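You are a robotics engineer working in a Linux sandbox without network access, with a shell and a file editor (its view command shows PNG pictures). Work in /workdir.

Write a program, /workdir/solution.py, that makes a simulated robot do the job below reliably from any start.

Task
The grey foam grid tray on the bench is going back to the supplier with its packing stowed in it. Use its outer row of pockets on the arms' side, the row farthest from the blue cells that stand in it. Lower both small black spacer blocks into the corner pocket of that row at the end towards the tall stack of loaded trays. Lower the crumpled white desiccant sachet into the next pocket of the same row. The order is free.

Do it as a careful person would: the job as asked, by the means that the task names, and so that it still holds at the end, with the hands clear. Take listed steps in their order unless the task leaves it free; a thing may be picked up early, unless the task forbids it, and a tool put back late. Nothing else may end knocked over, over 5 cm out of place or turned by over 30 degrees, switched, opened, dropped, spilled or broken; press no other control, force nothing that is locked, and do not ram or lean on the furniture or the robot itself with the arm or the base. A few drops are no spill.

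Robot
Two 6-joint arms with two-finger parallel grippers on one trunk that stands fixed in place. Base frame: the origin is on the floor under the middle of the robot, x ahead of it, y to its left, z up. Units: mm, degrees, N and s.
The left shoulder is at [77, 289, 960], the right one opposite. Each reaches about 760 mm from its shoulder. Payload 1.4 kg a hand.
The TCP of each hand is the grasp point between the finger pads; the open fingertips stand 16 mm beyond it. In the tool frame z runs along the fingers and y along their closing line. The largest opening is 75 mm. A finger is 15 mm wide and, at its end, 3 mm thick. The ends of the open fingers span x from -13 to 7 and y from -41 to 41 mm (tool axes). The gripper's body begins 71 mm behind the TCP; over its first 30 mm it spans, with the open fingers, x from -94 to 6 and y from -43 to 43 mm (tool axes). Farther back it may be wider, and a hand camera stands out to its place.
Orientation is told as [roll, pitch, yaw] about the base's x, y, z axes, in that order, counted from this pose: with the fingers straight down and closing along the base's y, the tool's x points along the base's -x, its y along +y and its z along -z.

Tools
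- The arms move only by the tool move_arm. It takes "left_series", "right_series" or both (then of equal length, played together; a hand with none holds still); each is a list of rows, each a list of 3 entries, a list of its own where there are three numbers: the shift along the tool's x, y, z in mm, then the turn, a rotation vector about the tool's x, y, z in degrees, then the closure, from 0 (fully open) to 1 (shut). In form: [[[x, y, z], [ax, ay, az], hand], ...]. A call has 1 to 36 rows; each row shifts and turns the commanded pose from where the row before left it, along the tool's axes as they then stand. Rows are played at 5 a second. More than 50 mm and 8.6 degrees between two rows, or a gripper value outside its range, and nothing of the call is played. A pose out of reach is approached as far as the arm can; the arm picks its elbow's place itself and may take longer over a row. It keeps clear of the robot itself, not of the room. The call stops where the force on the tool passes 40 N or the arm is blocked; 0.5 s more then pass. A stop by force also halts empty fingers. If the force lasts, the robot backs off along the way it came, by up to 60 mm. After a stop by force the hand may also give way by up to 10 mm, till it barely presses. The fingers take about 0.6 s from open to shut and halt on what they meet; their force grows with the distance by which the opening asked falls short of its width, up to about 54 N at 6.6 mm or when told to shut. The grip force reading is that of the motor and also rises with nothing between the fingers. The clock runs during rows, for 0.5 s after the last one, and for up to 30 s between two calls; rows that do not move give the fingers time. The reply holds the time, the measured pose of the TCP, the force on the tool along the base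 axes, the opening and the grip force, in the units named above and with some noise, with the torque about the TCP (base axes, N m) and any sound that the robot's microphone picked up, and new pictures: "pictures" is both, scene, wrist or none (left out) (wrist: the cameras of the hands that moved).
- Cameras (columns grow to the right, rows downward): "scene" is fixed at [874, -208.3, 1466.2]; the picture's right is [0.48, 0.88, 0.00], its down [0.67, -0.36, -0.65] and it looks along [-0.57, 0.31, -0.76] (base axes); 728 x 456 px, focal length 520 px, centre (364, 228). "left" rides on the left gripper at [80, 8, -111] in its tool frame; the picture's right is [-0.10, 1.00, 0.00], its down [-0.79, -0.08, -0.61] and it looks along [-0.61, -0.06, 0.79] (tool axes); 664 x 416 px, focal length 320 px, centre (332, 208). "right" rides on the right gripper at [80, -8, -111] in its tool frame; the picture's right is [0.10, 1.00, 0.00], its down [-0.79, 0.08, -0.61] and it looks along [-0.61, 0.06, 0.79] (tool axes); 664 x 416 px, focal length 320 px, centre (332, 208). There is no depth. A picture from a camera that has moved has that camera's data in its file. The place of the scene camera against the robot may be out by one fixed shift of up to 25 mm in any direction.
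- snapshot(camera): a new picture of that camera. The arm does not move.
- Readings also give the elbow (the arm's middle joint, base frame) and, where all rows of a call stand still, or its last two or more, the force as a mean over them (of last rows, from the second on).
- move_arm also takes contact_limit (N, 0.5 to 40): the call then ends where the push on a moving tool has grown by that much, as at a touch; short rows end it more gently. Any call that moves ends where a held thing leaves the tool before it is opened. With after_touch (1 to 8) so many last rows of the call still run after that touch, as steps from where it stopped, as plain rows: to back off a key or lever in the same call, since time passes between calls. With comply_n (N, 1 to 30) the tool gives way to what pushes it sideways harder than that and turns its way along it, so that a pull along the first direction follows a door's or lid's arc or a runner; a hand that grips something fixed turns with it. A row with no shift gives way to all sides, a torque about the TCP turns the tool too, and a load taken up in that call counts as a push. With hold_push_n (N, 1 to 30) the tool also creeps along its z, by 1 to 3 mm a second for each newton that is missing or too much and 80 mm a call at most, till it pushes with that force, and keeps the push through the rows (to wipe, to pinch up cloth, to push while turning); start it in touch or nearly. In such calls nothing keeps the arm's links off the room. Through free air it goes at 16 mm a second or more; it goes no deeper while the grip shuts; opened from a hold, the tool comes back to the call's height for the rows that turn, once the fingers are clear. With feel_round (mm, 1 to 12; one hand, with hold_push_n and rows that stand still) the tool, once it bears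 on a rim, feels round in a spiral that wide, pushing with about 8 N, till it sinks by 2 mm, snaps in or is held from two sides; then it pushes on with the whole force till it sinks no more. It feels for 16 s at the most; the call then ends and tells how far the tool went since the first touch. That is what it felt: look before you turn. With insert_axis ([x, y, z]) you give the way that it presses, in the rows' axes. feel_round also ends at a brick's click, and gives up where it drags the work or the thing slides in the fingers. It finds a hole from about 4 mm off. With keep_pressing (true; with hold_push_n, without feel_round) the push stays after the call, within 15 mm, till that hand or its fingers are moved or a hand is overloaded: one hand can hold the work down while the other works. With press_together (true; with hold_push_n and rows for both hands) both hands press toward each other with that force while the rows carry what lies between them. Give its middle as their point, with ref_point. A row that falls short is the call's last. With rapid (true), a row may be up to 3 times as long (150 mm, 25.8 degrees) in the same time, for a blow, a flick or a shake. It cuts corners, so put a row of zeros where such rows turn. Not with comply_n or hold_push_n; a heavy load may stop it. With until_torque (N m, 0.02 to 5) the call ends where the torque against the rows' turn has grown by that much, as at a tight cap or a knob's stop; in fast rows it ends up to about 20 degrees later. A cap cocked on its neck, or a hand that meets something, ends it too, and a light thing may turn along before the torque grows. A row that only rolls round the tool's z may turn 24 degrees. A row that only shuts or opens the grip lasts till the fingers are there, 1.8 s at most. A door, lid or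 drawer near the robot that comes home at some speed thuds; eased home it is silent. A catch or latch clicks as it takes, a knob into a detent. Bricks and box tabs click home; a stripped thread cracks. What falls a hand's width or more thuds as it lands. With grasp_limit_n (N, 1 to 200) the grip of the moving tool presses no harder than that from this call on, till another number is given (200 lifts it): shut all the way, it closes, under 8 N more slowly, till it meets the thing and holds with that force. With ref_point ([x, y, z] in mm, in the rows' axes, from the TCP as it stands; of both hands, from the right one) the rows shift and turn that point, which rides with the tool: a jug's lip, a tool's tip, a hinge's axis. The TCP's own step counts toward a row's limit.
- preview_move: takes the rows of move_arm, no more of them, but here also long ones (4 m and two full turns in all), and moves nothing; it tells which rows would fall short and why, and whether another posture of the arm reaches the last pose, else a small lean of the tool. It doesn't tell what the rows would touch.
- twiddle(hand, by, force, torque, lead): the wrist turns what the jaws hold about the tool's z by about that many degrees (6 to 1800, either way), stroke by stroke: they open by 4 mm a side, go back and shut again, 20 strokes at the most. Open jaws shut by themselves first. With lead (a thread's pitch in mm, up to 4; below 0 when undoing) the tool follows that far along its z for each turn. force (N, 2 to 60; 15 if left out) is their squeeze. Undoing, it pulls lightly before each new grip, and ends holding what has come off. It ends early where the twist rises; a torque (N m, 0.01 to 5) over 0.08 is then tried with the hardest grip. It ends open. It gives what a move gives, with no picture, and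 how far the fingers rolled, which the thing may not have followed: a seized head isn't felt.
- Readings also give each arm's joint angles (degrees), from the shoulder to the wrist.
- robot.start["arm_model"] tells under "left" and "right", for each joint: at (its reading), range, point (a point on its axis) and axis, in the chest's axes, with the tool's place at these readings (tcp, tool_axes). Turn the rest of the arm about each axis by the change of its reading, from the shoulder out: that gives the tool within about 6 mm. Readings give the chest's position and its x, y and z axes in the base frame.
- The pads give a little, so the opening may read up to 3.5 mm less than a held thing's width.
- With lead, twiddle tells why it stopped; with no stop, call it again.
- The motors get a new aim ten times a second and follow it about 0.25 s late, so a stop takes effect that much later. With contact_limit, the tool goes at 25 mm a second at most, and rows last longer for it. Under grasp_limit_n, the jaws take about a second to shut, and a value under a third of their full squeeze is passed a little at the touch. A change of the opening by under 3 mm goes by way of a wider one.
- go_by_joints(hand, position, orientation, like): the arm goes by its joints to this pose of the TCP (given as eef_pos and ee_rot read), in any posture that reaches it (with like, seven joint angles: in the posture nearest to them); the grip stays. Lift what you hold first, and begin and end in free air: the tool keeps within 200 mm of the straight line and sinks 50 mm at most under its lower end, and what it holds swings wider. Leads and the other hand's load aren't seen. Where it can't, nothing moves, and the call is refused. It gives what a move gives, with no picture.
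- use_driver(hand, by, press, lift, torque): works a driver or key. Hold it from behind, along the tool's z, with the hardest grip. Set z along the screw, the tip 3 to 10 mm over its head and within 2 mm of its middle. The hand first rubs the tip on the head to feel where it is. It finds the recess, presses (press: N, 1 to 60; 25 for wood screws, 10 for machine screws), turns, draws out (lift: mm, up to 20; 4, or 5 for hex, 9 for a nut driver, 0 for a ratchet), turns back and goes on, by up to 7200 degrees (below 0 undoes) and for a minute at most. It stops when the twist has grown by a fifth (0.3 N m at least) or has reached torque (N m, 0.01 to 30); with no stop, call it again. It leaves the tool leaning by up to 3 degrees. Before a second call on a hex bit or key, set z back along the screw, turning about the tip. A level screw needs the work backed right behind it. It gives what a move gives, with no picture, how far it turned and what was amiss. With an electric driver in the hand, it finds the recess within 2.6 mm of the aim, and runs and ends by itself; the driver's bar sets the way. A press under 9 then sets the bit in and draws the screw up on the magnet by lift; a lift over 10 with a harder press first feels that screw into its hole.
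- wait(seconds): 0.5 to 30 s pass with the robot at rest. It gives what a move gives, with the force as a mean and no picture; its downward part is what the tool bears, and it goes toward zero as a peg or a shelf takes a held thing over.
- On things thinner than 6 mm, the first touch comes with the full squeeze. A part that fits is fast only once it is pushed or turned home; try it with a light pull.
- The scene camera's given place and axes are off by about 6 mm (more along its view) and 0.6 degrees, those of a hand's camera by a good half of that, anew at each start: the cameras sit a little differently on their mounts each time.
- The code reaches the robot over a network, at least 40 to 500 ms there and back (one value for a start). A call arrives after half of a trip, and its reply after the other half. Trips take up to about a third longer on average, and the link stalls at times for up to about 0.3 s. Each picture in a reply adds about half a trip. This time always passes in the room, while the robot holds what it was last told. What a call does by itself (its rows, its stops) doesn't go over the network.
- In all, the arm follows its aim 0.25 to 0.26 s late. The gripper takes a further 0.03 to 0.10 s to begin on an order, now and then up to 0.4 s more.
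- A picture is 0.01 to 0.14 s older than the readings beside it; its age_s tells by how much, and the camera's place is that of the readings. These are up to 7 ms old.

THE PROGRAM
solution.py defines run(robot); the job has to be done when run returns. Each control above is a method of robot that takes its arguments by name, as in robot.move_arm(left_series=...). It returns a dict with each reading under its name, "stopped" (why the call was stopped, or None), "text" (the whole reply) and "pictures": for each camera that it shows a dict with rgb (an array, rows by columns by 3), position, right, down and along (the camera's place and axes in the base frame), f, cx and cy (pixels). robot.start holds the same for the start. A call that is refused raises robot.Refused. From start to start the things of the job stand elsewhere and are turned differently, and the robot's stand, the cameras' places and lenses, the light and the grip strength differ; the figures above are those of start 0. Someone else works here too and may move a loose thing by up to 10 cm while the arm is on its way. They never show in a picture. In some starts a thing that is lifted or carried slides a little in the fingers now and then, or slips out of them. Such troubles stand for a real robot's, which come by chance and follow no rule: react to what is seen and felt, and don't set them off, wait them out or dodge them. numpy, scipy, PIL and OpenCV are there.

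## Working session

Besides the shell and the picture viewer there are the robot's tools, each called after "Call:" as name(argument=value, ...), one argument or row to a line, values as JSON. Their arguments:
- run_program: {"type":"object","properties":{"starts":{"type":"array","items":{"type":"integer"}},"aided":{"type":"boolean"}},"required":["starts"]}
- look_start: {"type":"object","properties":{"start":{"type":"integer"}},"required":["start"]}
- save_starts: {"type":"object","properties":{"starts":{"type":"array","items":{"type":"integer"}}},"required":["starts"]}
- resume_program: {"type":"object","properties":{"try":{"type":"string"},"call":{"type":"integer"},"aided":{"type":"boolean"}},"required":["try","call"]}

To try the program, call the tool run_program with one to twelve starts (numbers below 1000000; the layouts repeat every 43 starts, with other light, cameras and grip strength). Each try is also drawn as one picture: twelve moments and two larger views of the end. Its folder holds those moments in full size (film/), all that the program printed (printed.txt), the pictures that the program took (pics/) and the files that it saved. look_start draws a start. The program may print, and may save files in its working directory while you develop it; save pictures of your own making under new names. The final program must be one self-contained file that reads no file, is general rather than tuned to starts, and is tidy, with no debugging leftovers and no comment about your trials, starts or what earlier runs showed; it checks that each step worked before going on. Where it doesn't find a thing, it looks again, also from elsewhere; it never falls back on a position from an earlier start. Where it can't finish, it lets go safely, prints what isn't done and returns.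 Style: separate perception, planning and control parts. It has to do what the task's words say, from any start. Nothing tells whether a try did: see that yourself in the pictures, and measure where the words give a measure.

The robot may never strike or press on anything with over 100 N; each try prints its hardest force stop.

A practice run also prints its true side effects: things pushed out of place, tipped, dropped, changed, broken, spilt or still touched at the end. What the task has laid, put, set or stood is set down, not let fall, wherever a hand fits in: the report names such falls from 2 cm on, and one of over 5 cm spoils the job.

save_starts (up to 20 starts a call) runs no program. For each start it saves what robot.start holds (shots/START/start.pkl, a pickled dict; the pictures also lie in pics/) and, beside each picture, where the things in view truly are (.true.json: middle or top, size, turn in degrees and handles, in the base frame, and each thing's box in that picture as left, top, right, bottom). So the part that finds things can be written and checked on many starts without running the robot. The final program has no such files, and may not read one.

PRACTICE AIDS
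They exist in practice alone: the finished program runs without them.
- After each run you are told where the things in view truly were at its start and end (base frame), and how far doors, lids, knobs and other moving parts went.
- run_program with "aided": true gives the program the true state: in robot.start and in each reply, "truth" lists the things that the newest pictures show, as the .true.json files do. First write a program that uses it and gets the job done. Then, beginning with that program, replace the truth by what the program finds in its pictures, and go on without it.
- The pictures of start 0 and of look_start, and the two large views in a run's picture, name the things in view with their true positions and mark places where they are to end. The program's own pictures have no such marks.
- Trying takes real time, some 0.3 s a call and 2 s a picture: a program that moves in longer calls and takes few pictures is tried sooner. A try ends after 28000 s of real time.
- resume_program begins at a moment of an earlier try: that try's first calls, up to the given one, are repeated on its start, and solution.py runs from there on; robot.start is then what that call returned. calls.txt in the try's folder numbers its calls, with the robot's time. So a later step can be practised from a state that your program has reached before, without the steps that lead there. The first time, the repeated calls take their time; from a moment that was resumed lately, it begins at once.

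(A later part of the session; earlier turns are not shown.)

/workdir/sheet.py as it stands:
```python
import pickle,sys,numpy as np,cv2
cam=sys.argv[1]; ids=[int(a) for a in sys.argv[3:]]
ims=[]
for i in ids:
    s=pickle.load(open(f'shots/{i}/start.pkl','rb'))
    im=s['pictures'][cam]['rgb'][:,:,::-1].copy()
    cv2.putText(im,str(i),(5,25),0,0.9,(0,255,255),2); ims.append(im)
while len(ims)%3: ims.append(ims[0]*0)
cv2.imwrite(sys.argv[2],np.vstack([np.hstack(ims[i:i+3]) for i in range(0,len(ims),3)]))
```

View /workdir/v/s1.png

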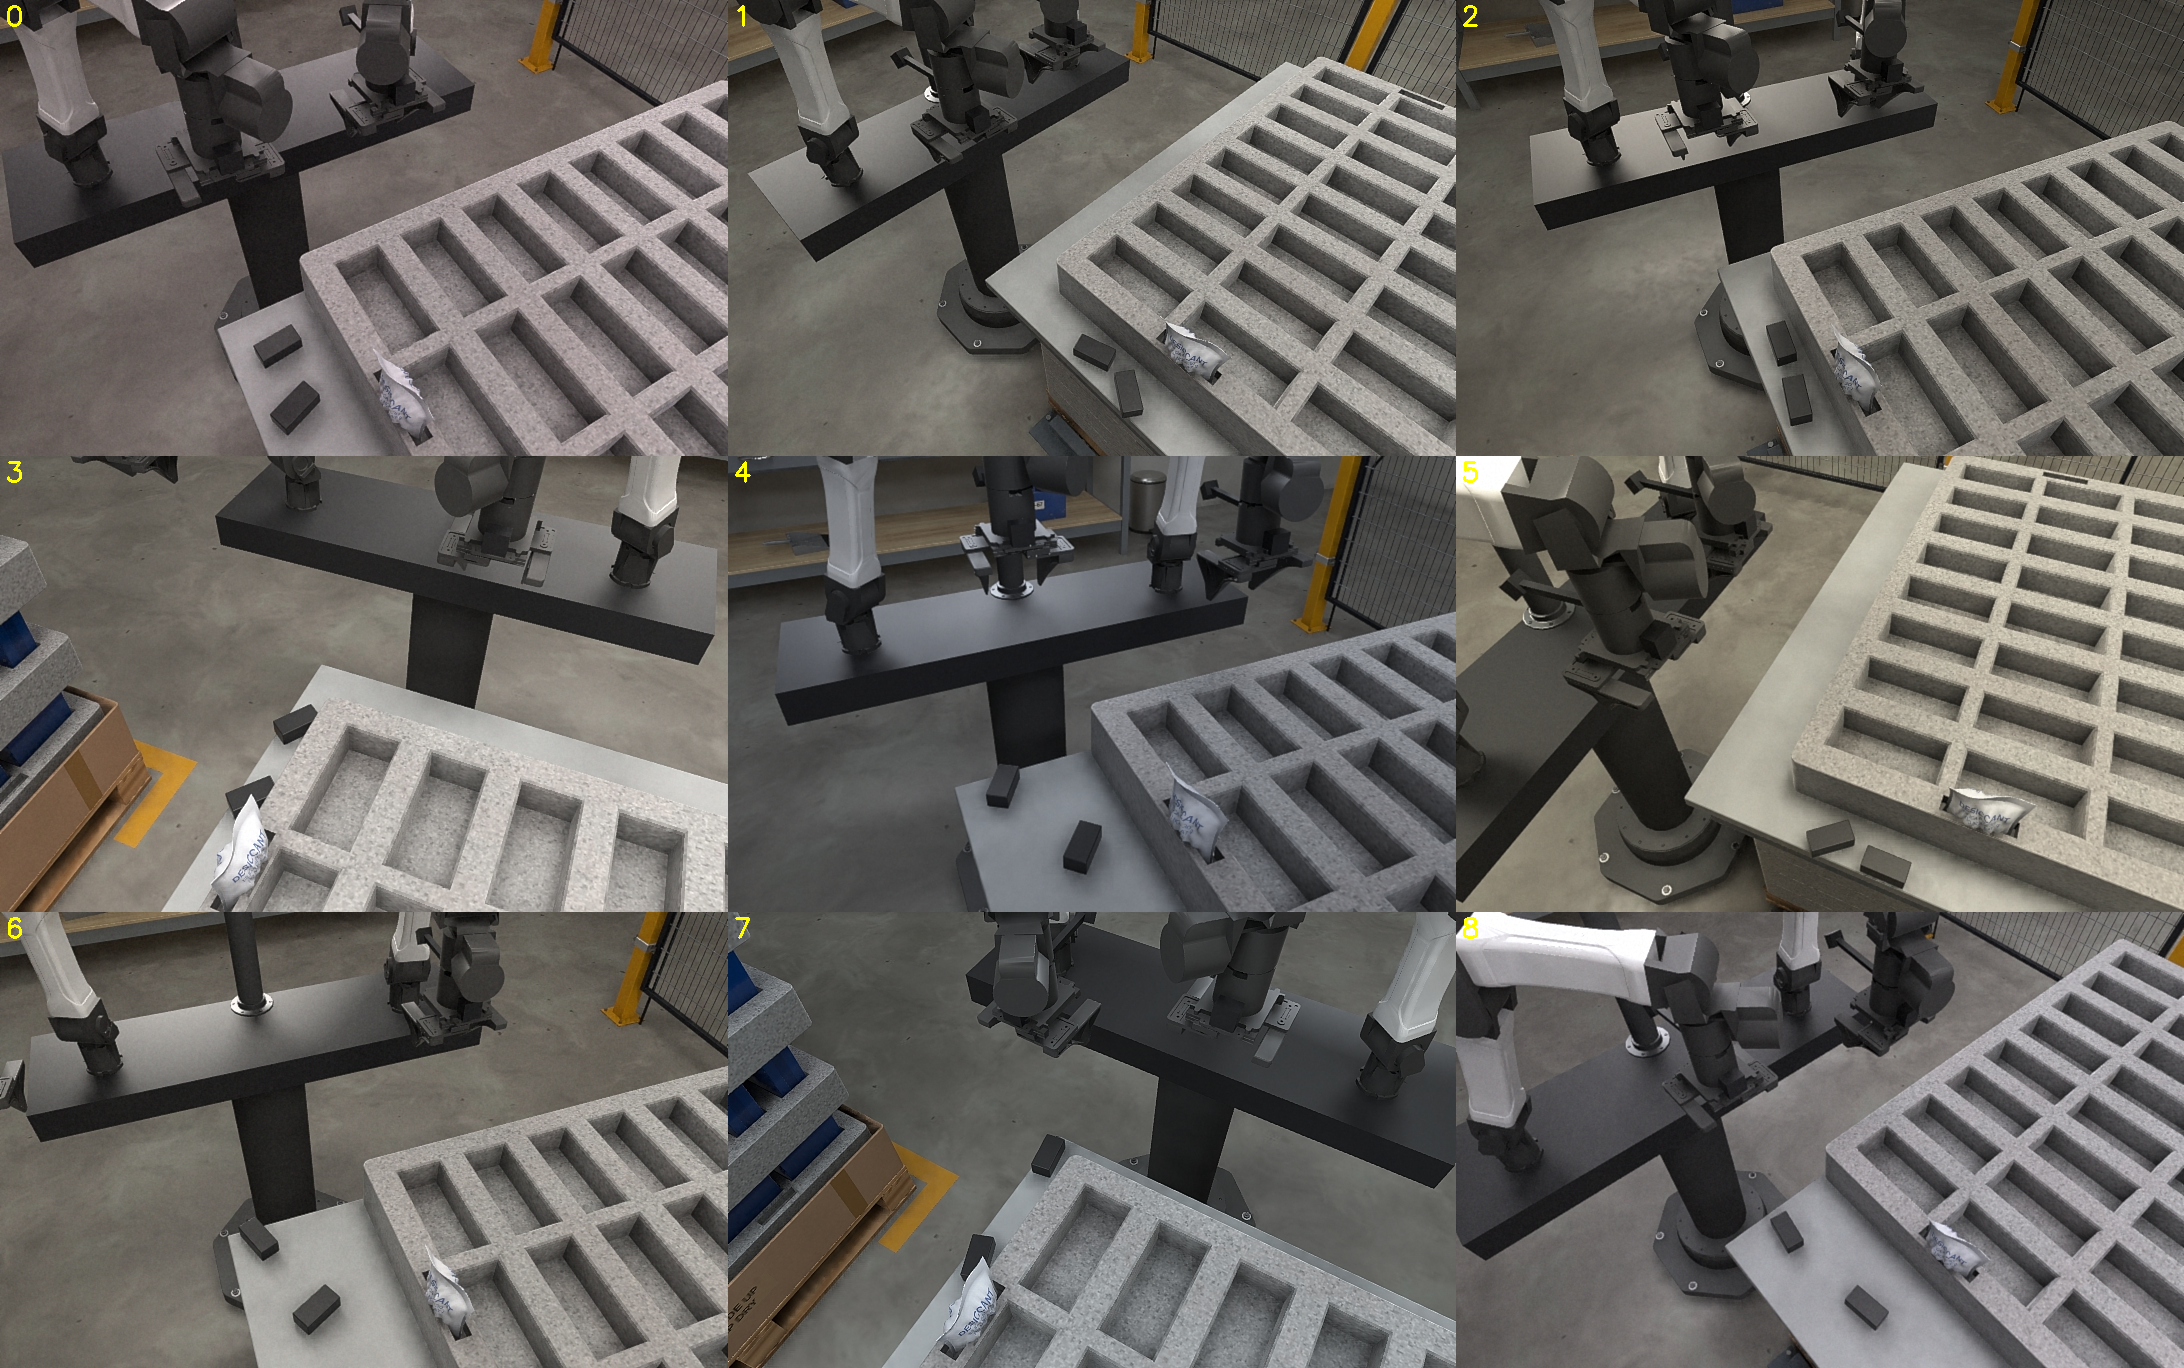

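View /workdir/v/r1.png

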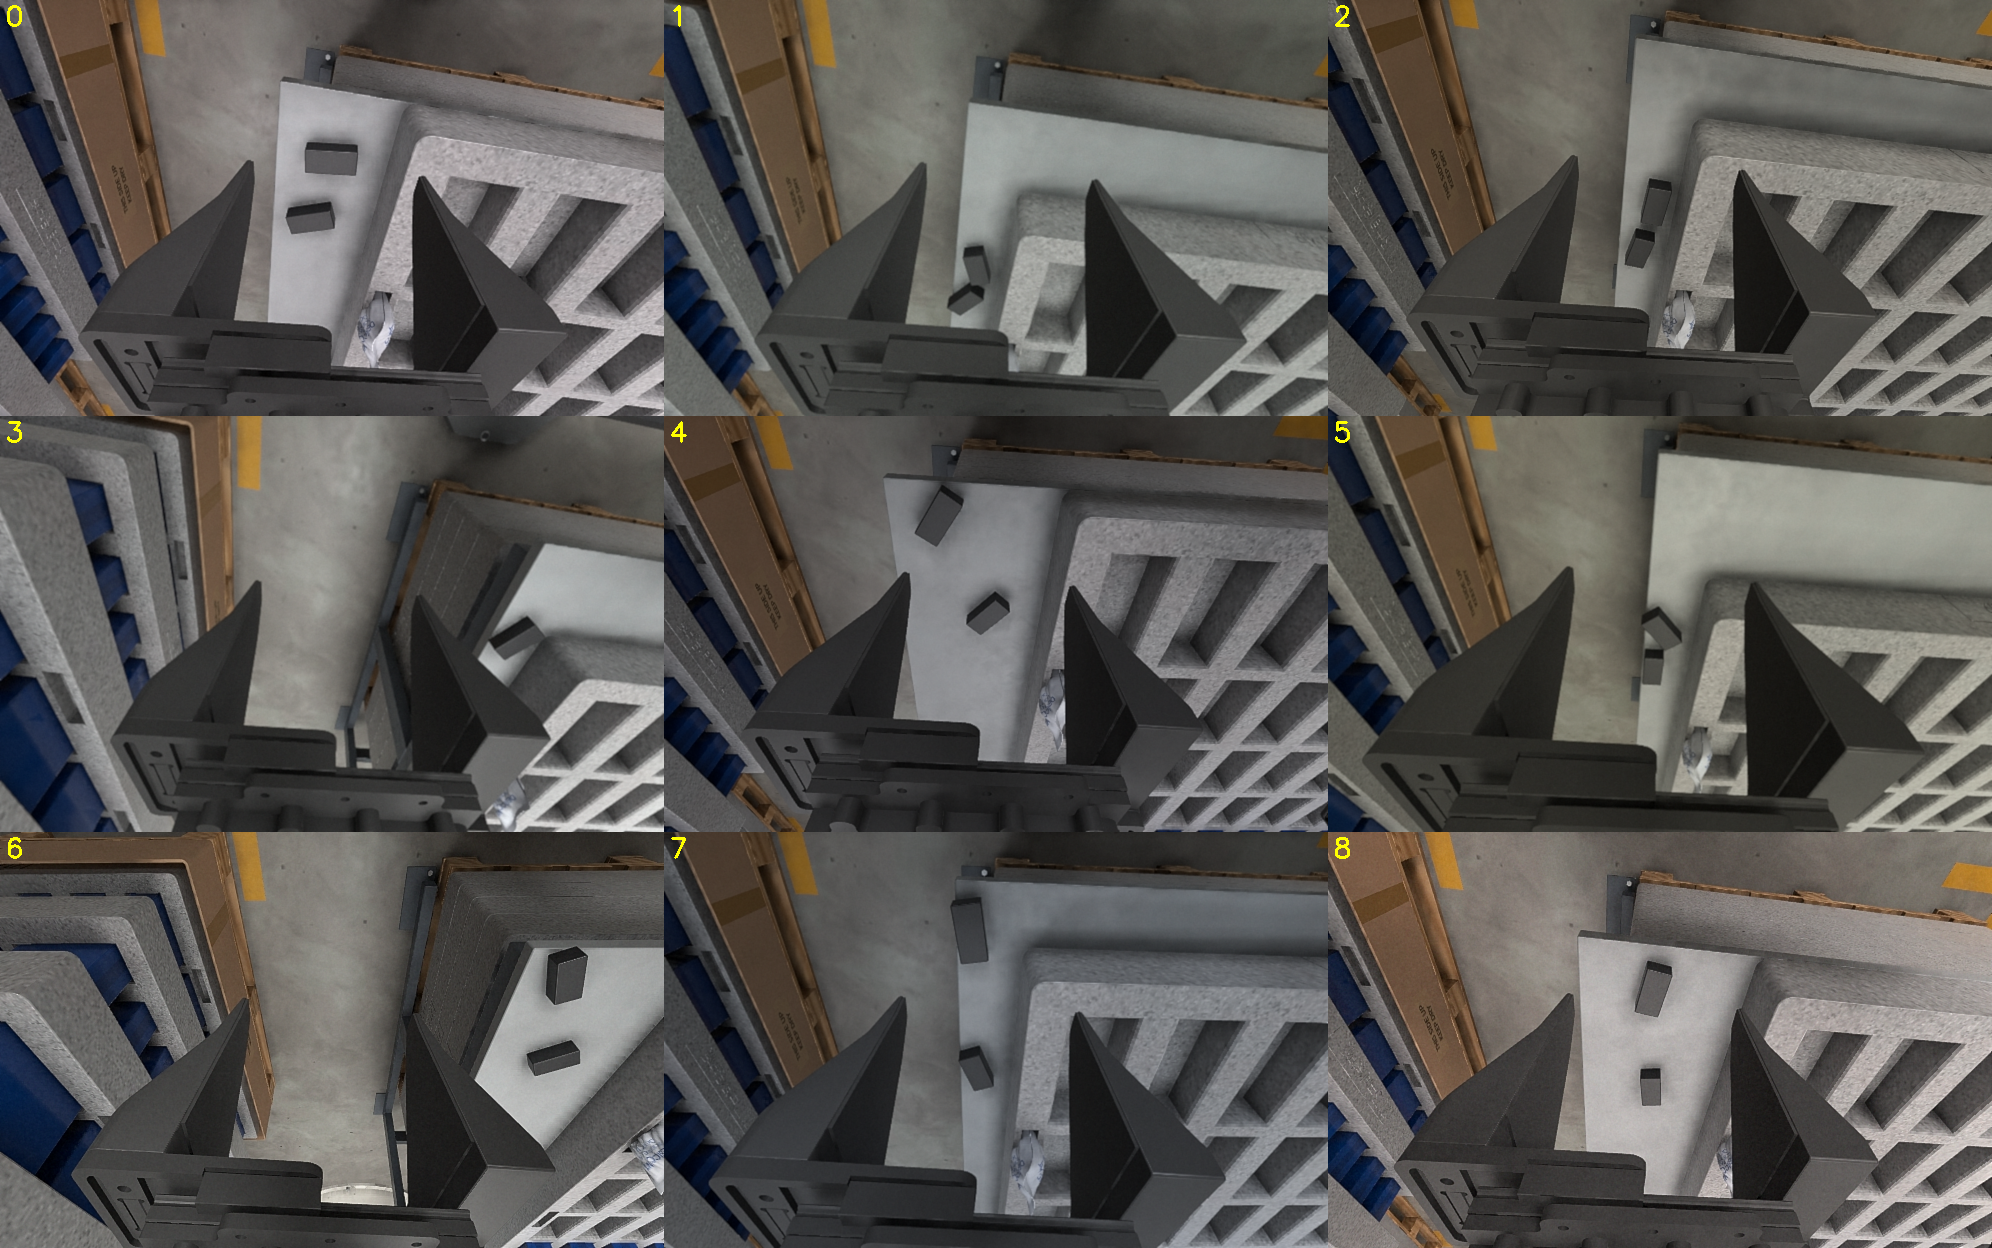

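```bash
cd /workdir; python3 sheet.py scene v/s2.png 13 16 17 18 19 22 25 27 29; python3 -c "
import pickle,cv2,numpy as np,json
ims=[]
for i,c in [(3,'scene'),(4,'scene'),(17,'scene'),(18,'scene'),(5,'scene'),(25,'scene'),(7,'right'),(4,'left')]:
    s=pickle.load(open(f'shots/{i}/start.pkl','rb'))
    t=[t for t in json.load(open(f'shots/{i}/pics/000_{c}.true.json'))['things'] if 'sachet' in t['name']][0]
    b=t['box']; im=s['pictures'][c]['rgb'][:,:,::-1]
    ims.append(cv2.resize(cv2.getRectSubPix(im,(150,150),((b[0]+b[2])/2,(b[1]+b[3])/2)),None,fx=3,fy=3,interpolation=cv2.INTER_CUBIC))
cv2.imwrite('v/z.png',np.vstack([np.hstack(ims[:4]),np.hstack(ims[4:])]))
"
```

```text
(no output)
```

View /workdir/v/s2.png

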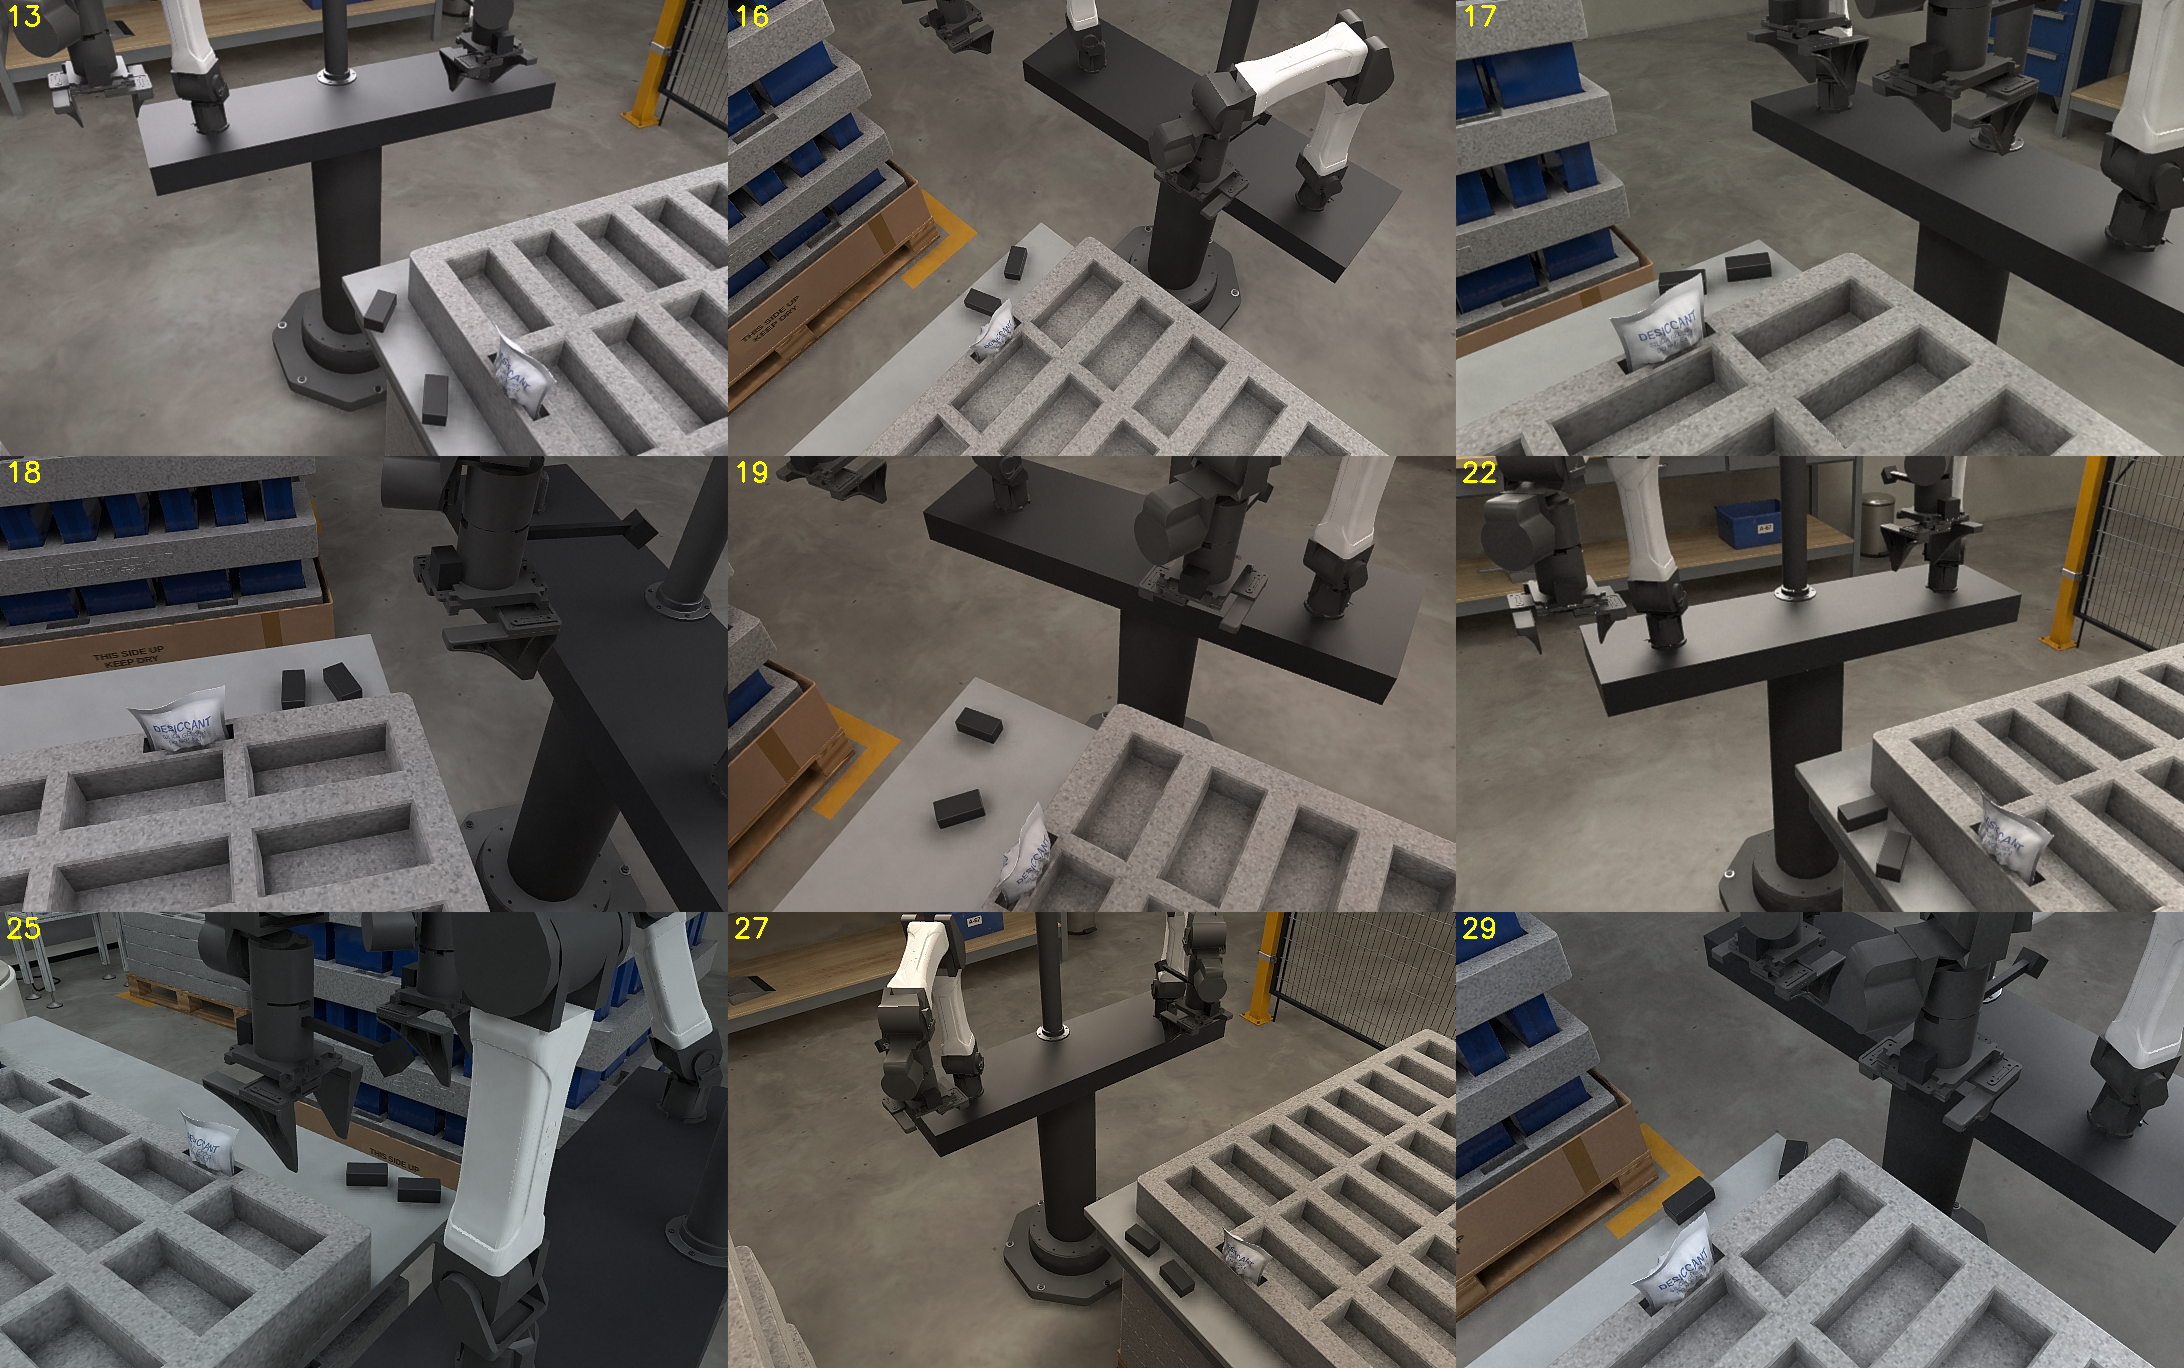

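View /workdir/v/z.png

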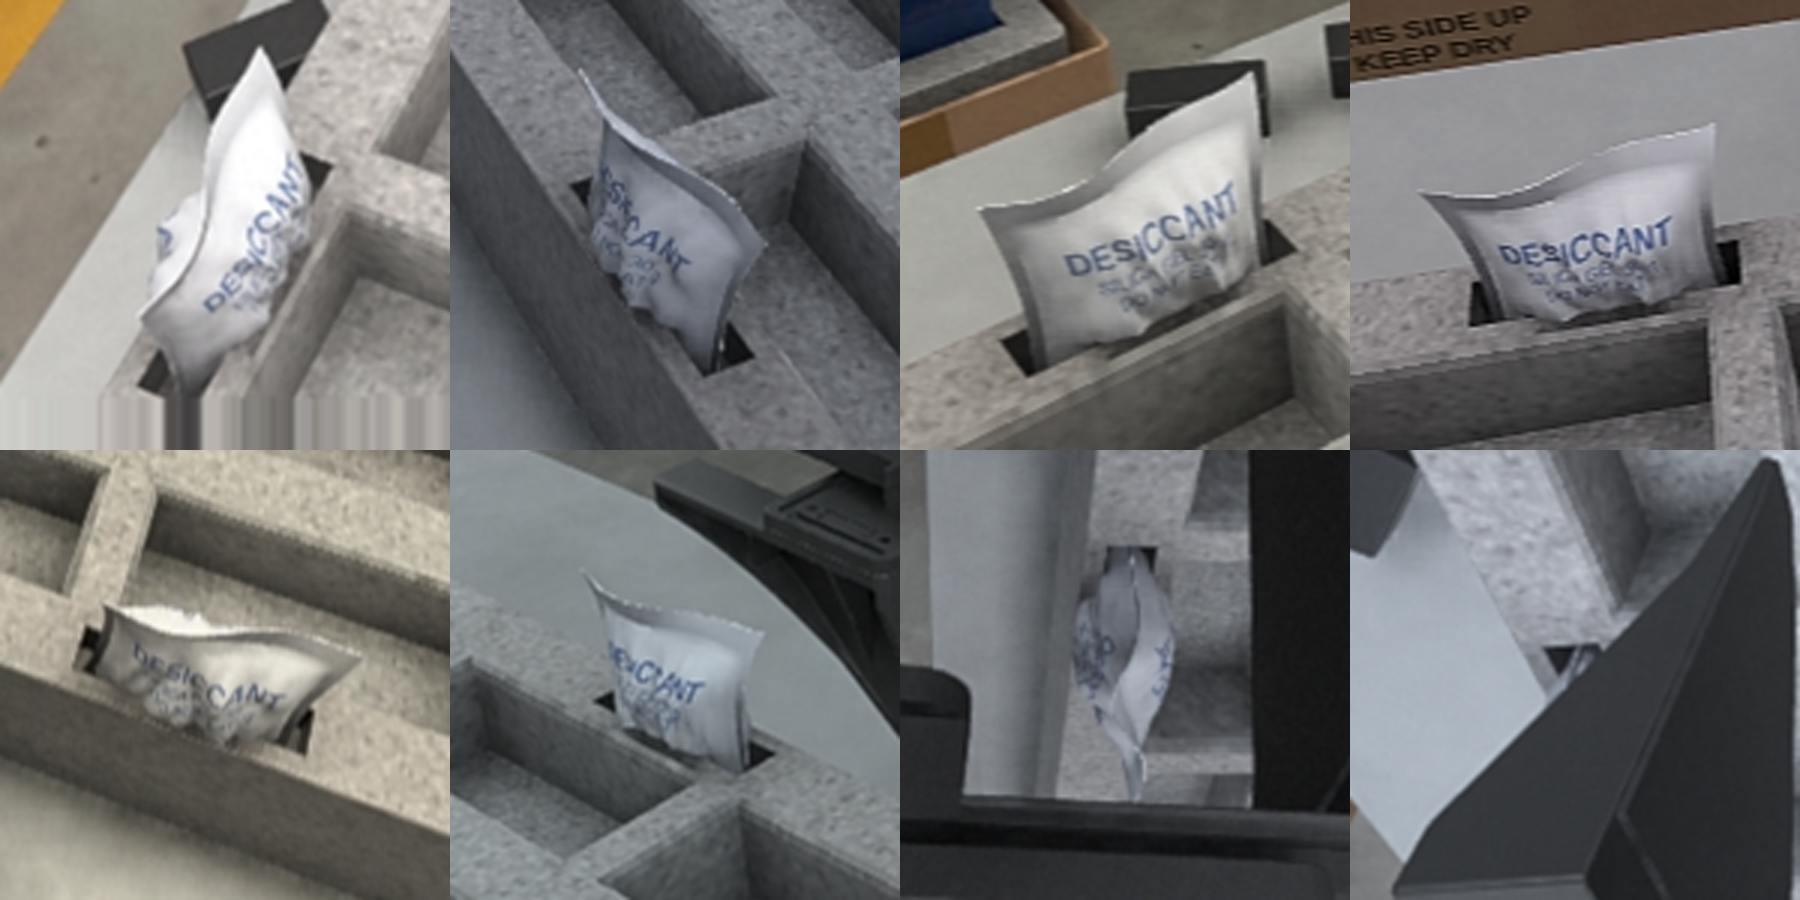

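```bash
cd /workdir; cat > common.py <<'E'
import json,pickle,glob,numpy as np,cv2
def load(i):
    s=pickle.load(open(f'/workdir/shots/{i}/start.pkl','rb'))
    th={}
    for c in ['scene','left','right']:
        for t in json.load(open(f'/workdir/shots/{i}/pics/000_{c}.true.json'))['things']:
            th[(t['name'],tuple(t.get('centre',t.get('top'))))]=t
    T=list(th.values())
    s['pocket']=np.array([t['top'] for t in T if 'eighth' in t['name']][0])
    s['blocks']=[t for t in T if 'block' in t['name']]
    s['sachet']=[t for t in T if 'sachet' in t['name']][0]
    return s
def proj(p,P):
    d=np.asarray(P,float)-p['position']
    z=d@p['along']
    return np.stack([p['cx']+p['f']*(d@p['right'])/z,p['cy']+p['f']*(d@p['down'])/z],-1)
def rect(p,z,x0,x1,y0,y1,res=1.0):
    X,Y=np.meshgrid(np.arange(x0,x1,res),np.arange(y0,y1,res),indexing='ij')
    uv=proj(p,np.stack([X,Y,np.full_like(X,z)],-1)).astype(np.float32)
    return cv2.remap(p['rgb'],uv[...,0],uv[...,1],cv2.INTER_CUBIC)
E
python3 -c "
from common import *
ims=[]
for i in [1,5,16,18,19,27]:
    s=load(i);x,y,_=s['pocket']
    im=rect(s['pictures']['scene'],800,x-200,x+500,y-200,y+450)[:,:,::-1].copy()
    for k in range(3): cv2.rectangle(im,(int(200-38+124.6*k),200-89),(int(200+38+124.6*k),200+89),(0,255,0),1)
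    ims.append(im)
cv2.imwrite('v/z.png',np.vstack([np.hstack(ims[:3]),np.hstack(ims[3:])]))
"
```

```text
(no output)
```

View /workdir/v/z.png

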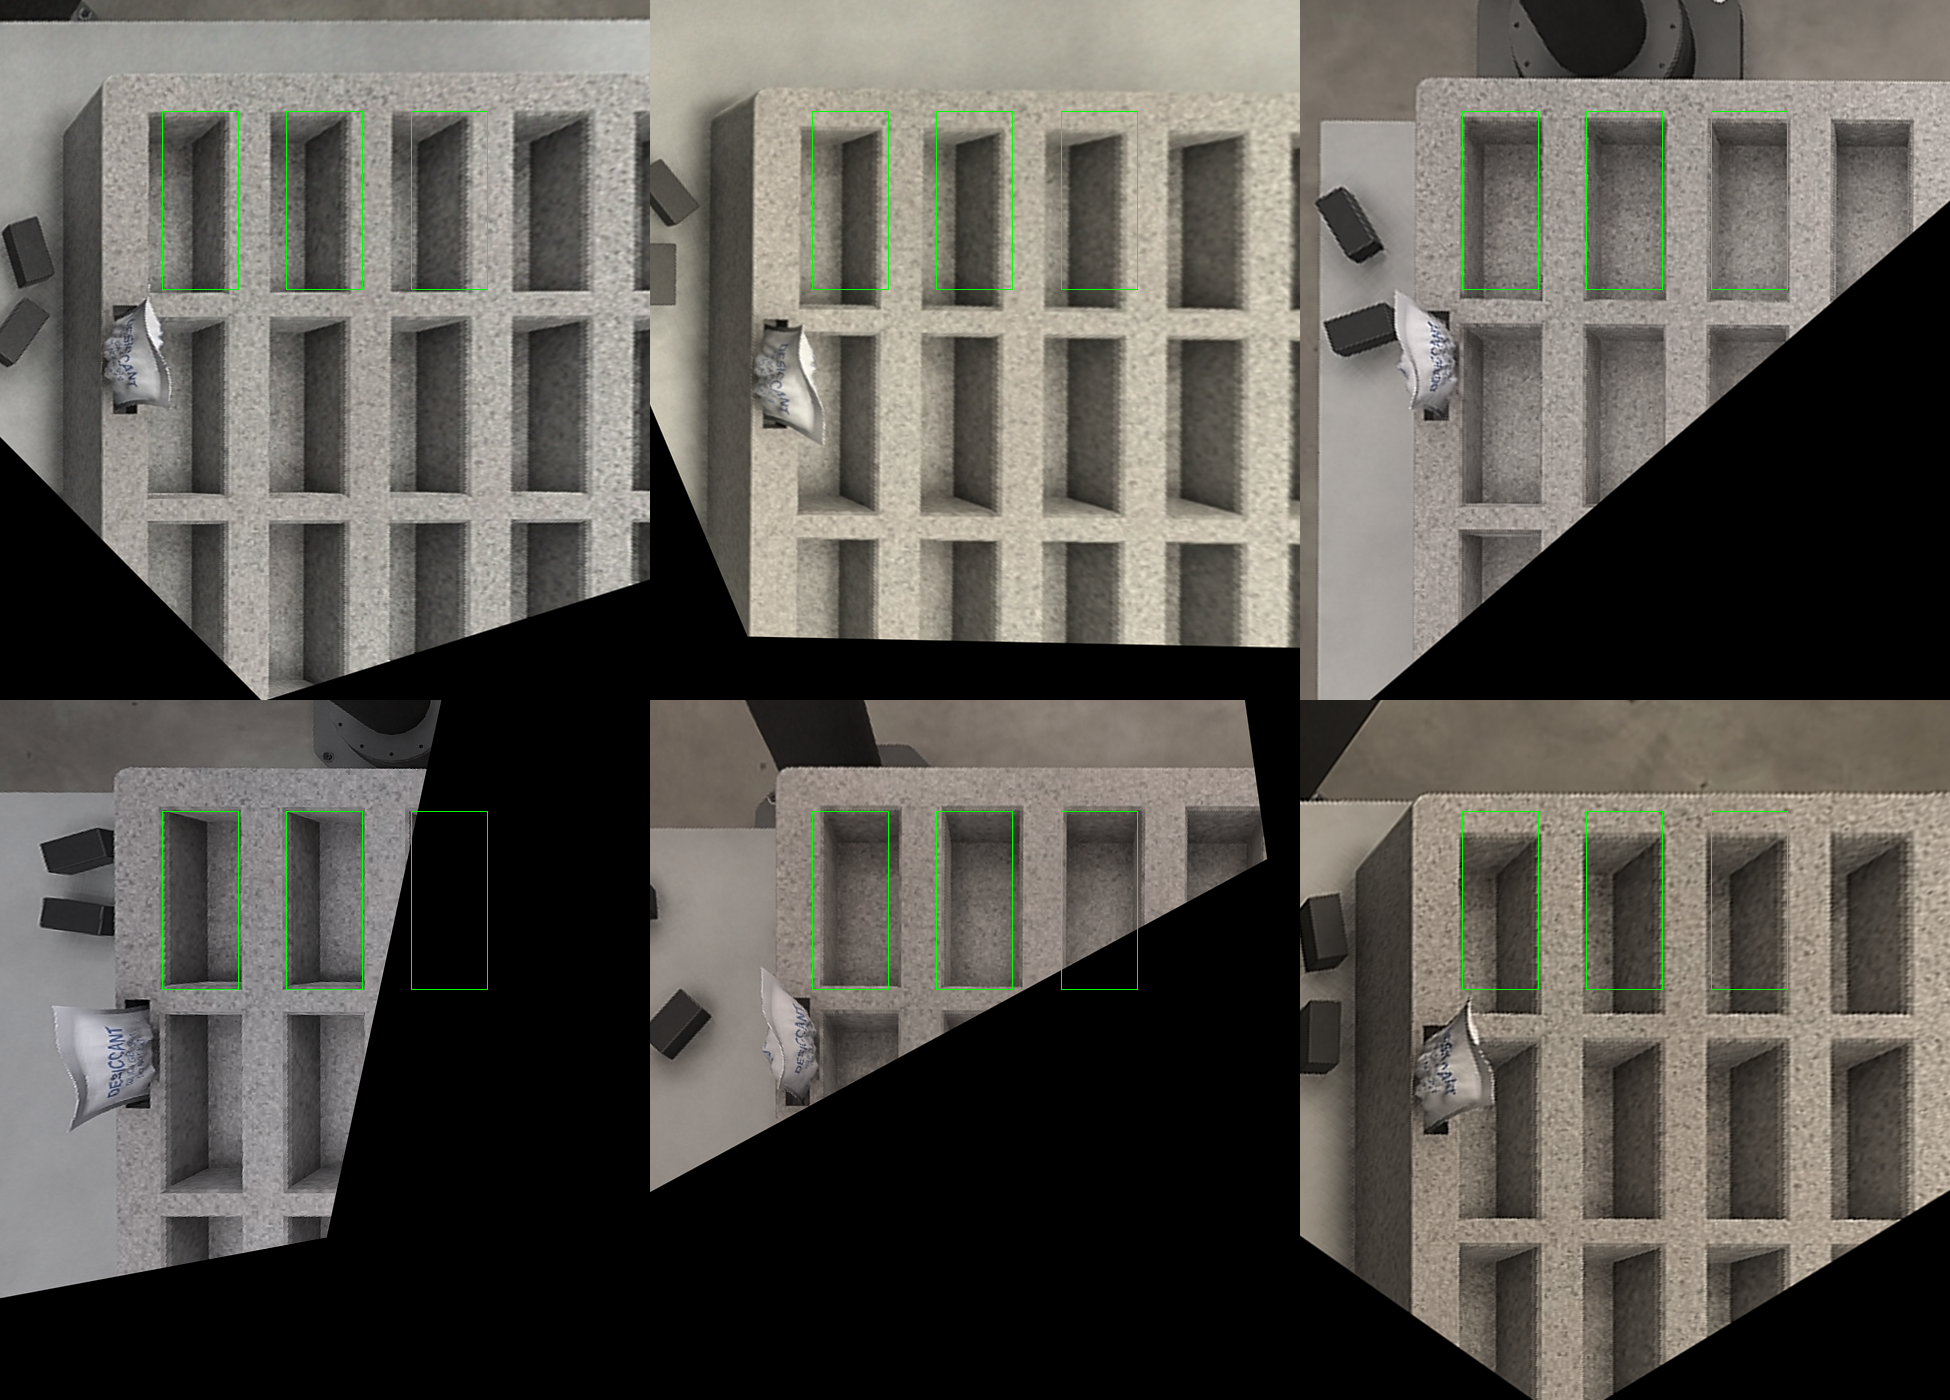

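Call:
save_starts(
  starts=[30,31,32,33,34,35,36,37,38,39,40,41,42,43,44,45],
)

```text
shots/30: start.pkl, pics/000_scene.true.json, pics/000_right.true.json, pics/000_left.true.json
shots/31: start.pkl, pics/000_scene.true.json, pics/000_right.true.json, pics/000_left.true.json
shots/32: start.pkl, pics/000_scene.true.json, pics/000_right.true.json, pics/000_left.true.json
shots/33: start.pkl, pics/000_scene.true.json, pics/000_right.true.json, pics/000_left.true.json
shots/34: start.pkl, pics/000_scene.true.json, pics/000_right.true.json, pics/000_left.true.json
shots/35: start.pkl, pics/000_scene.true.json, pics/000_right.true.json, pics/000_left.true.json
shots/36: start.pkl, pics/000_scene.true.json, pics/000_right.true.json, pics/000_left.true.json
shots/37: start.pkl, pics/000_scene.true.json, pics/000_right.true.json, pics/000_left.true.json
shots/38: start.pkl, pics/000_scene.true.json, pics/000_right.true.json, pics/000_left.true.json
shots/39: start.pkl, pics/000_scene.true.json, pics/000_right.true.json, pics/000_left.true.json
shots/40: start.pkl, pics/000_scene.true.json, pics/000_right.true.json, pics/000_left.true.json
shots/41: start.pkl, pics/000_scene.true.json, pics/000_right.true.json, pics/000_left.true.json
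shots/42: start.pkl, pics/000_scene.true.json, pics/000_right.true.json, pics/000_left.true.json
shots/43: start.pkl, pics/000_scene.true.json, pics/000_right.true.json, pics/000_left.true.json
shots/44: start.pkl, pics/000_scene.true.json, pics/000_right.true.json, pics/000_left.true.json
shots/45: start.pkl, pics/000_scene.true.json, pics/000_right.true.json, pics/000_left.true.json
```

```bash
cd /workdir; cat > solution.py <<'E'
import numpy as np, pickle
from scipy.spatial.transform import Rotation as Rot
R0=np.diag([-1.,1,-1])
def pose(r,h): return np.array(r[h+'_eef_pos'],float), Rot.from_euler('xyz',r[h+'_ee_rot'],degrees=True).as_matrix()@R0
def show(tag,r,h='right'):
    print(tag,r['time'],r[h+'_eef_pos'],r[h+'_ee_rot'],r[h+'_ft_force'],r[h+'_opening'],r[h+'_joint angles'],r['stopped'])
def run(robot):
    log=[]
    r=robot.start; show('start',r)
    z=[[0,0,0],[0,0,0],0]
    for k in range(3):
        r=robot.move_arm(right_series=[z]); show('still',r)
    print(r['text'])
    for k in range(4):
        r=robot.move_arm(right_series=[[[-10,0,0],[0,0,0],0]]); show('x+10',r)
    for k in range(4):
        r=robot.move_arm(right_series=[[[10,0,0],[0,0,0],0]]); show('x-10',r)
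    for k in range(4):
        r=robot.move_arm(right_series=[[[0,0,3],[0,0,0],0]]); show('z-3',r)
    for k in range(4):
        r=robot.move_arm(right_series=[[[0,0,-3],[0,0,0],0]]); show('z+3',r)
    p=robot.preview_move(right_series=[[[-400,0,0],[0,0,0],0]]); print(p)
    p=robot.preview_move(right_series=[[[-100,0,0],[0,0,0],0]]); print(p)
    for c in (0.25,0.5,0.75,1,0):
        r=robot.move_arm(right_series=[[[0,0,0],[0,0,0],c]],pictures='wrist'); show('close',r); log.append(r)
    r=robot.move_arm(right_series=[[[-25,0,10],[0,-5,0],0]]*4,pictures='both'); show('tilt',r); log.append(r)
    r=robot.move_arm(right_series=[[[0,0,0],[0,0,15],0]]*4,pictures='both'); show('roll',r); log.append(r)
    r=robot.move_arm(right_series=[[[0,0,0],[0,0,-15],0]]*8,pictures='both'); show('roll',r); log.append(r)
    r=robot.go_by_joints(hand='right',position=[450,-130,930],orientation=[0,0,0]); show('joints',r); print(r['text'])
    r=robot.move_arm(right_series=[z],pictures='both'); show('still',r); log.append(r)
    r=robot.snapshot(camera='left'); print(r['text'], r.keys())
    pickle.dump(log,open('log.pkl','wb'))
E
```

```text
(no output)
```

Call:
run_program(
  starts=[0],
  aided=true,
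)

```text
start 0: the program ran to its end; ended at 27 s after 32 calls; force stops 0; side effects: none; picture: runs/005_start0/film.png
truly, at the start (base frame, mm): spacer block middle [437.0, -132.0, 713.0], turned -174.0 degrees; front row eighth pocket top [483.0, 35.0, 744.0], turned -90.0 degrees; spacer block middle [543.0, -148.0, 713.0], turned -160.0 degrees; desiccant sachet middle [642.0, -31.0, 827.0], turned -90.0 degrees; front row seventh pocket top [483.0, 160.0, 744.0], turned -90.0 degrees
truly, at the end (base frame, mm): spacer block middle [437.0, -132.0, 713.0], turned -174.0 degrees; front row eighth pocket top [483.0, 35.0, 744.0], turned -90.0 degrees; spacer block middle [543.0, -148.0, 713.0], turned -160.0 degrees; desiccant sachet middle [642.0, -31.0, 827.0], turned -90.0 degrees; front row seventh pocket top [483.0, 160.0, 744.0], turned -90.0 degrees
'tilt': 0, 'foot_top_z': [700.0, 727.0]}, {'name': 'front row eighth pocket', 'top': [483.0, 35.0, 744.0], 'size': [76.0, 178.0], 'yaw': -90.0}, {'name': 'spacer block', 'centre': [543.0, -148.0, 713.0], 'size': [35.0, 70.0, 27.0], 'yaw': -160.0, 'tilt': 0, 'foot_top_z': [700.0, 727.0]}, {'name': 'desiccant sachet', 'centre': [642.0, -31.0, 827.0], 'size': [50.0, 114.0, 95.0], 'yaw': -90.0, 'tilt': 0, 'foot_top_z': [779.0, 874.0]}, {'name': 'front row seventh pocket', 'top': [483.0, 160.0, 744.0], 'size': [76.0, 178.0], 'yaw': -90.0}], 'pictures': {}}
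close 15.6 [310.2, -124.2, 990.1] [0.4, 0.2, 0.0] [0.1, 0.2, -1.2] 56.0 [30.6, 15.6, 0.0, 84.5, 79.9, 89.5, 30.6] None
close 16.6 [310.3, -124.3, 990.1] [0.4, 0.2, 0.0] [-0.1, -1.3, -2.0] 38.1 [30.6, 15.6, 0.0, 84.5, 79.9, 89.6, 30.6] None
close 17.8 [310.1, -123.9, 990.3] [0.4, 0.2, 0.0] [1.5, 0.5, -2.4] 19.0 [30.7, 15.6, 0.0, 84.5, 79.9, 89.6, 30.7] None
close 18.8 [310.2, -123.9, 990.3] [0.4, 0.2, 0.0] [1.0, 0.2, -0.9] 0.0 [30.7, 15.6, 0.0, 84.5, 79.9, 89.6, 30.7] None
close 20.0 [310.1, -123.7, 990.4] [0.4, 0.1, -0.1] [1.2, 1.3, -1.1] 75.0 [30.7, 15.6, 0.0, 84.5, 79.9, 89.6, 30.8] None
tilt 21.4 [412.2, -121.9, 971.8] [1.6, -20.7, -0.2] [-5.8, -3.4, -1.2] 75.0 [27.4, 17.7, 0.0, 85.8, 57.3, 97.9, 25.9] None
roll 22.8 [413.7, -122.6, 965.2] [17.6, -9.4, -61.1] [3.8, 2.5, 2.7] 75.0 [23.4, 11.3, 0.0, 97.0, 53.1, 97.3, 81.9] None
roll 25.1 [413.9, -122.0, 966.9] [-17.0, -10.7, 61.1] [2.9, 1.5, 0.9] 75.0 [33.9, 19.7, 0.0, 85.6, 57.5, 100.4, -27.2] None
joints 26.3 [455.6, -128.0, 929.6] [0.4, -1.8, 0.3] [-10.7, -4.1, -3.2] 75.0 [21.5, 47.4, 0.0, 48.9, 81.9, 90.3, 21.1] None
time: 26.3
left_eef_pos: [314.7, 112.6, 992.5]
left_ee_rot: [0.3, -0.2, -0.2]
left_ft_force: [-1.0, 0.2, -0.4]
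left_moment: [-0.01, 0.04, 0.0]
left_opening: 75.0
left_gripper_force: 0.1
left_joint angles: [32.3, 17.9, 0.0, 80.9, 81.2, 90.4, 32.1]
left_elbow: [145.0, 246.2, 1211.0]
right_eef_pos: [455.6, -128.0, 929.6]
right_ee_rot: [0.4, -1.8, 0.3]
right_ft_force: [-10.7, -4.1, -3.2]
right_moment: [0.16, -0.29, 0.03]
right_opening: 75.0
right_gripper_force: 0.0
right_joint angles: [21.5, 47.4, 0.0, 48.9, 81.9, 90.3, 21.1]
right_elbow: [259.7, -221.0, 1138.8]
chest position: [0.1, -0.1, 959.9]
chest axes: [[1.0, 0.0, 0.0], [0.0, 1.0, 0.0], [0.0, 0.0, 1.0]]
still 27.1 [456.1, -128.2, 930.0] [0.4, -1.9, 0.3] [-9.3, -3.1, -4.1] 75.0 [21.4, 47.4, 0.0, 48.8, 81.8, 90.3, 21.1] None
taken dict_keys(['stopped', 'text', 'taken', 'truth', 'pictures'])
```

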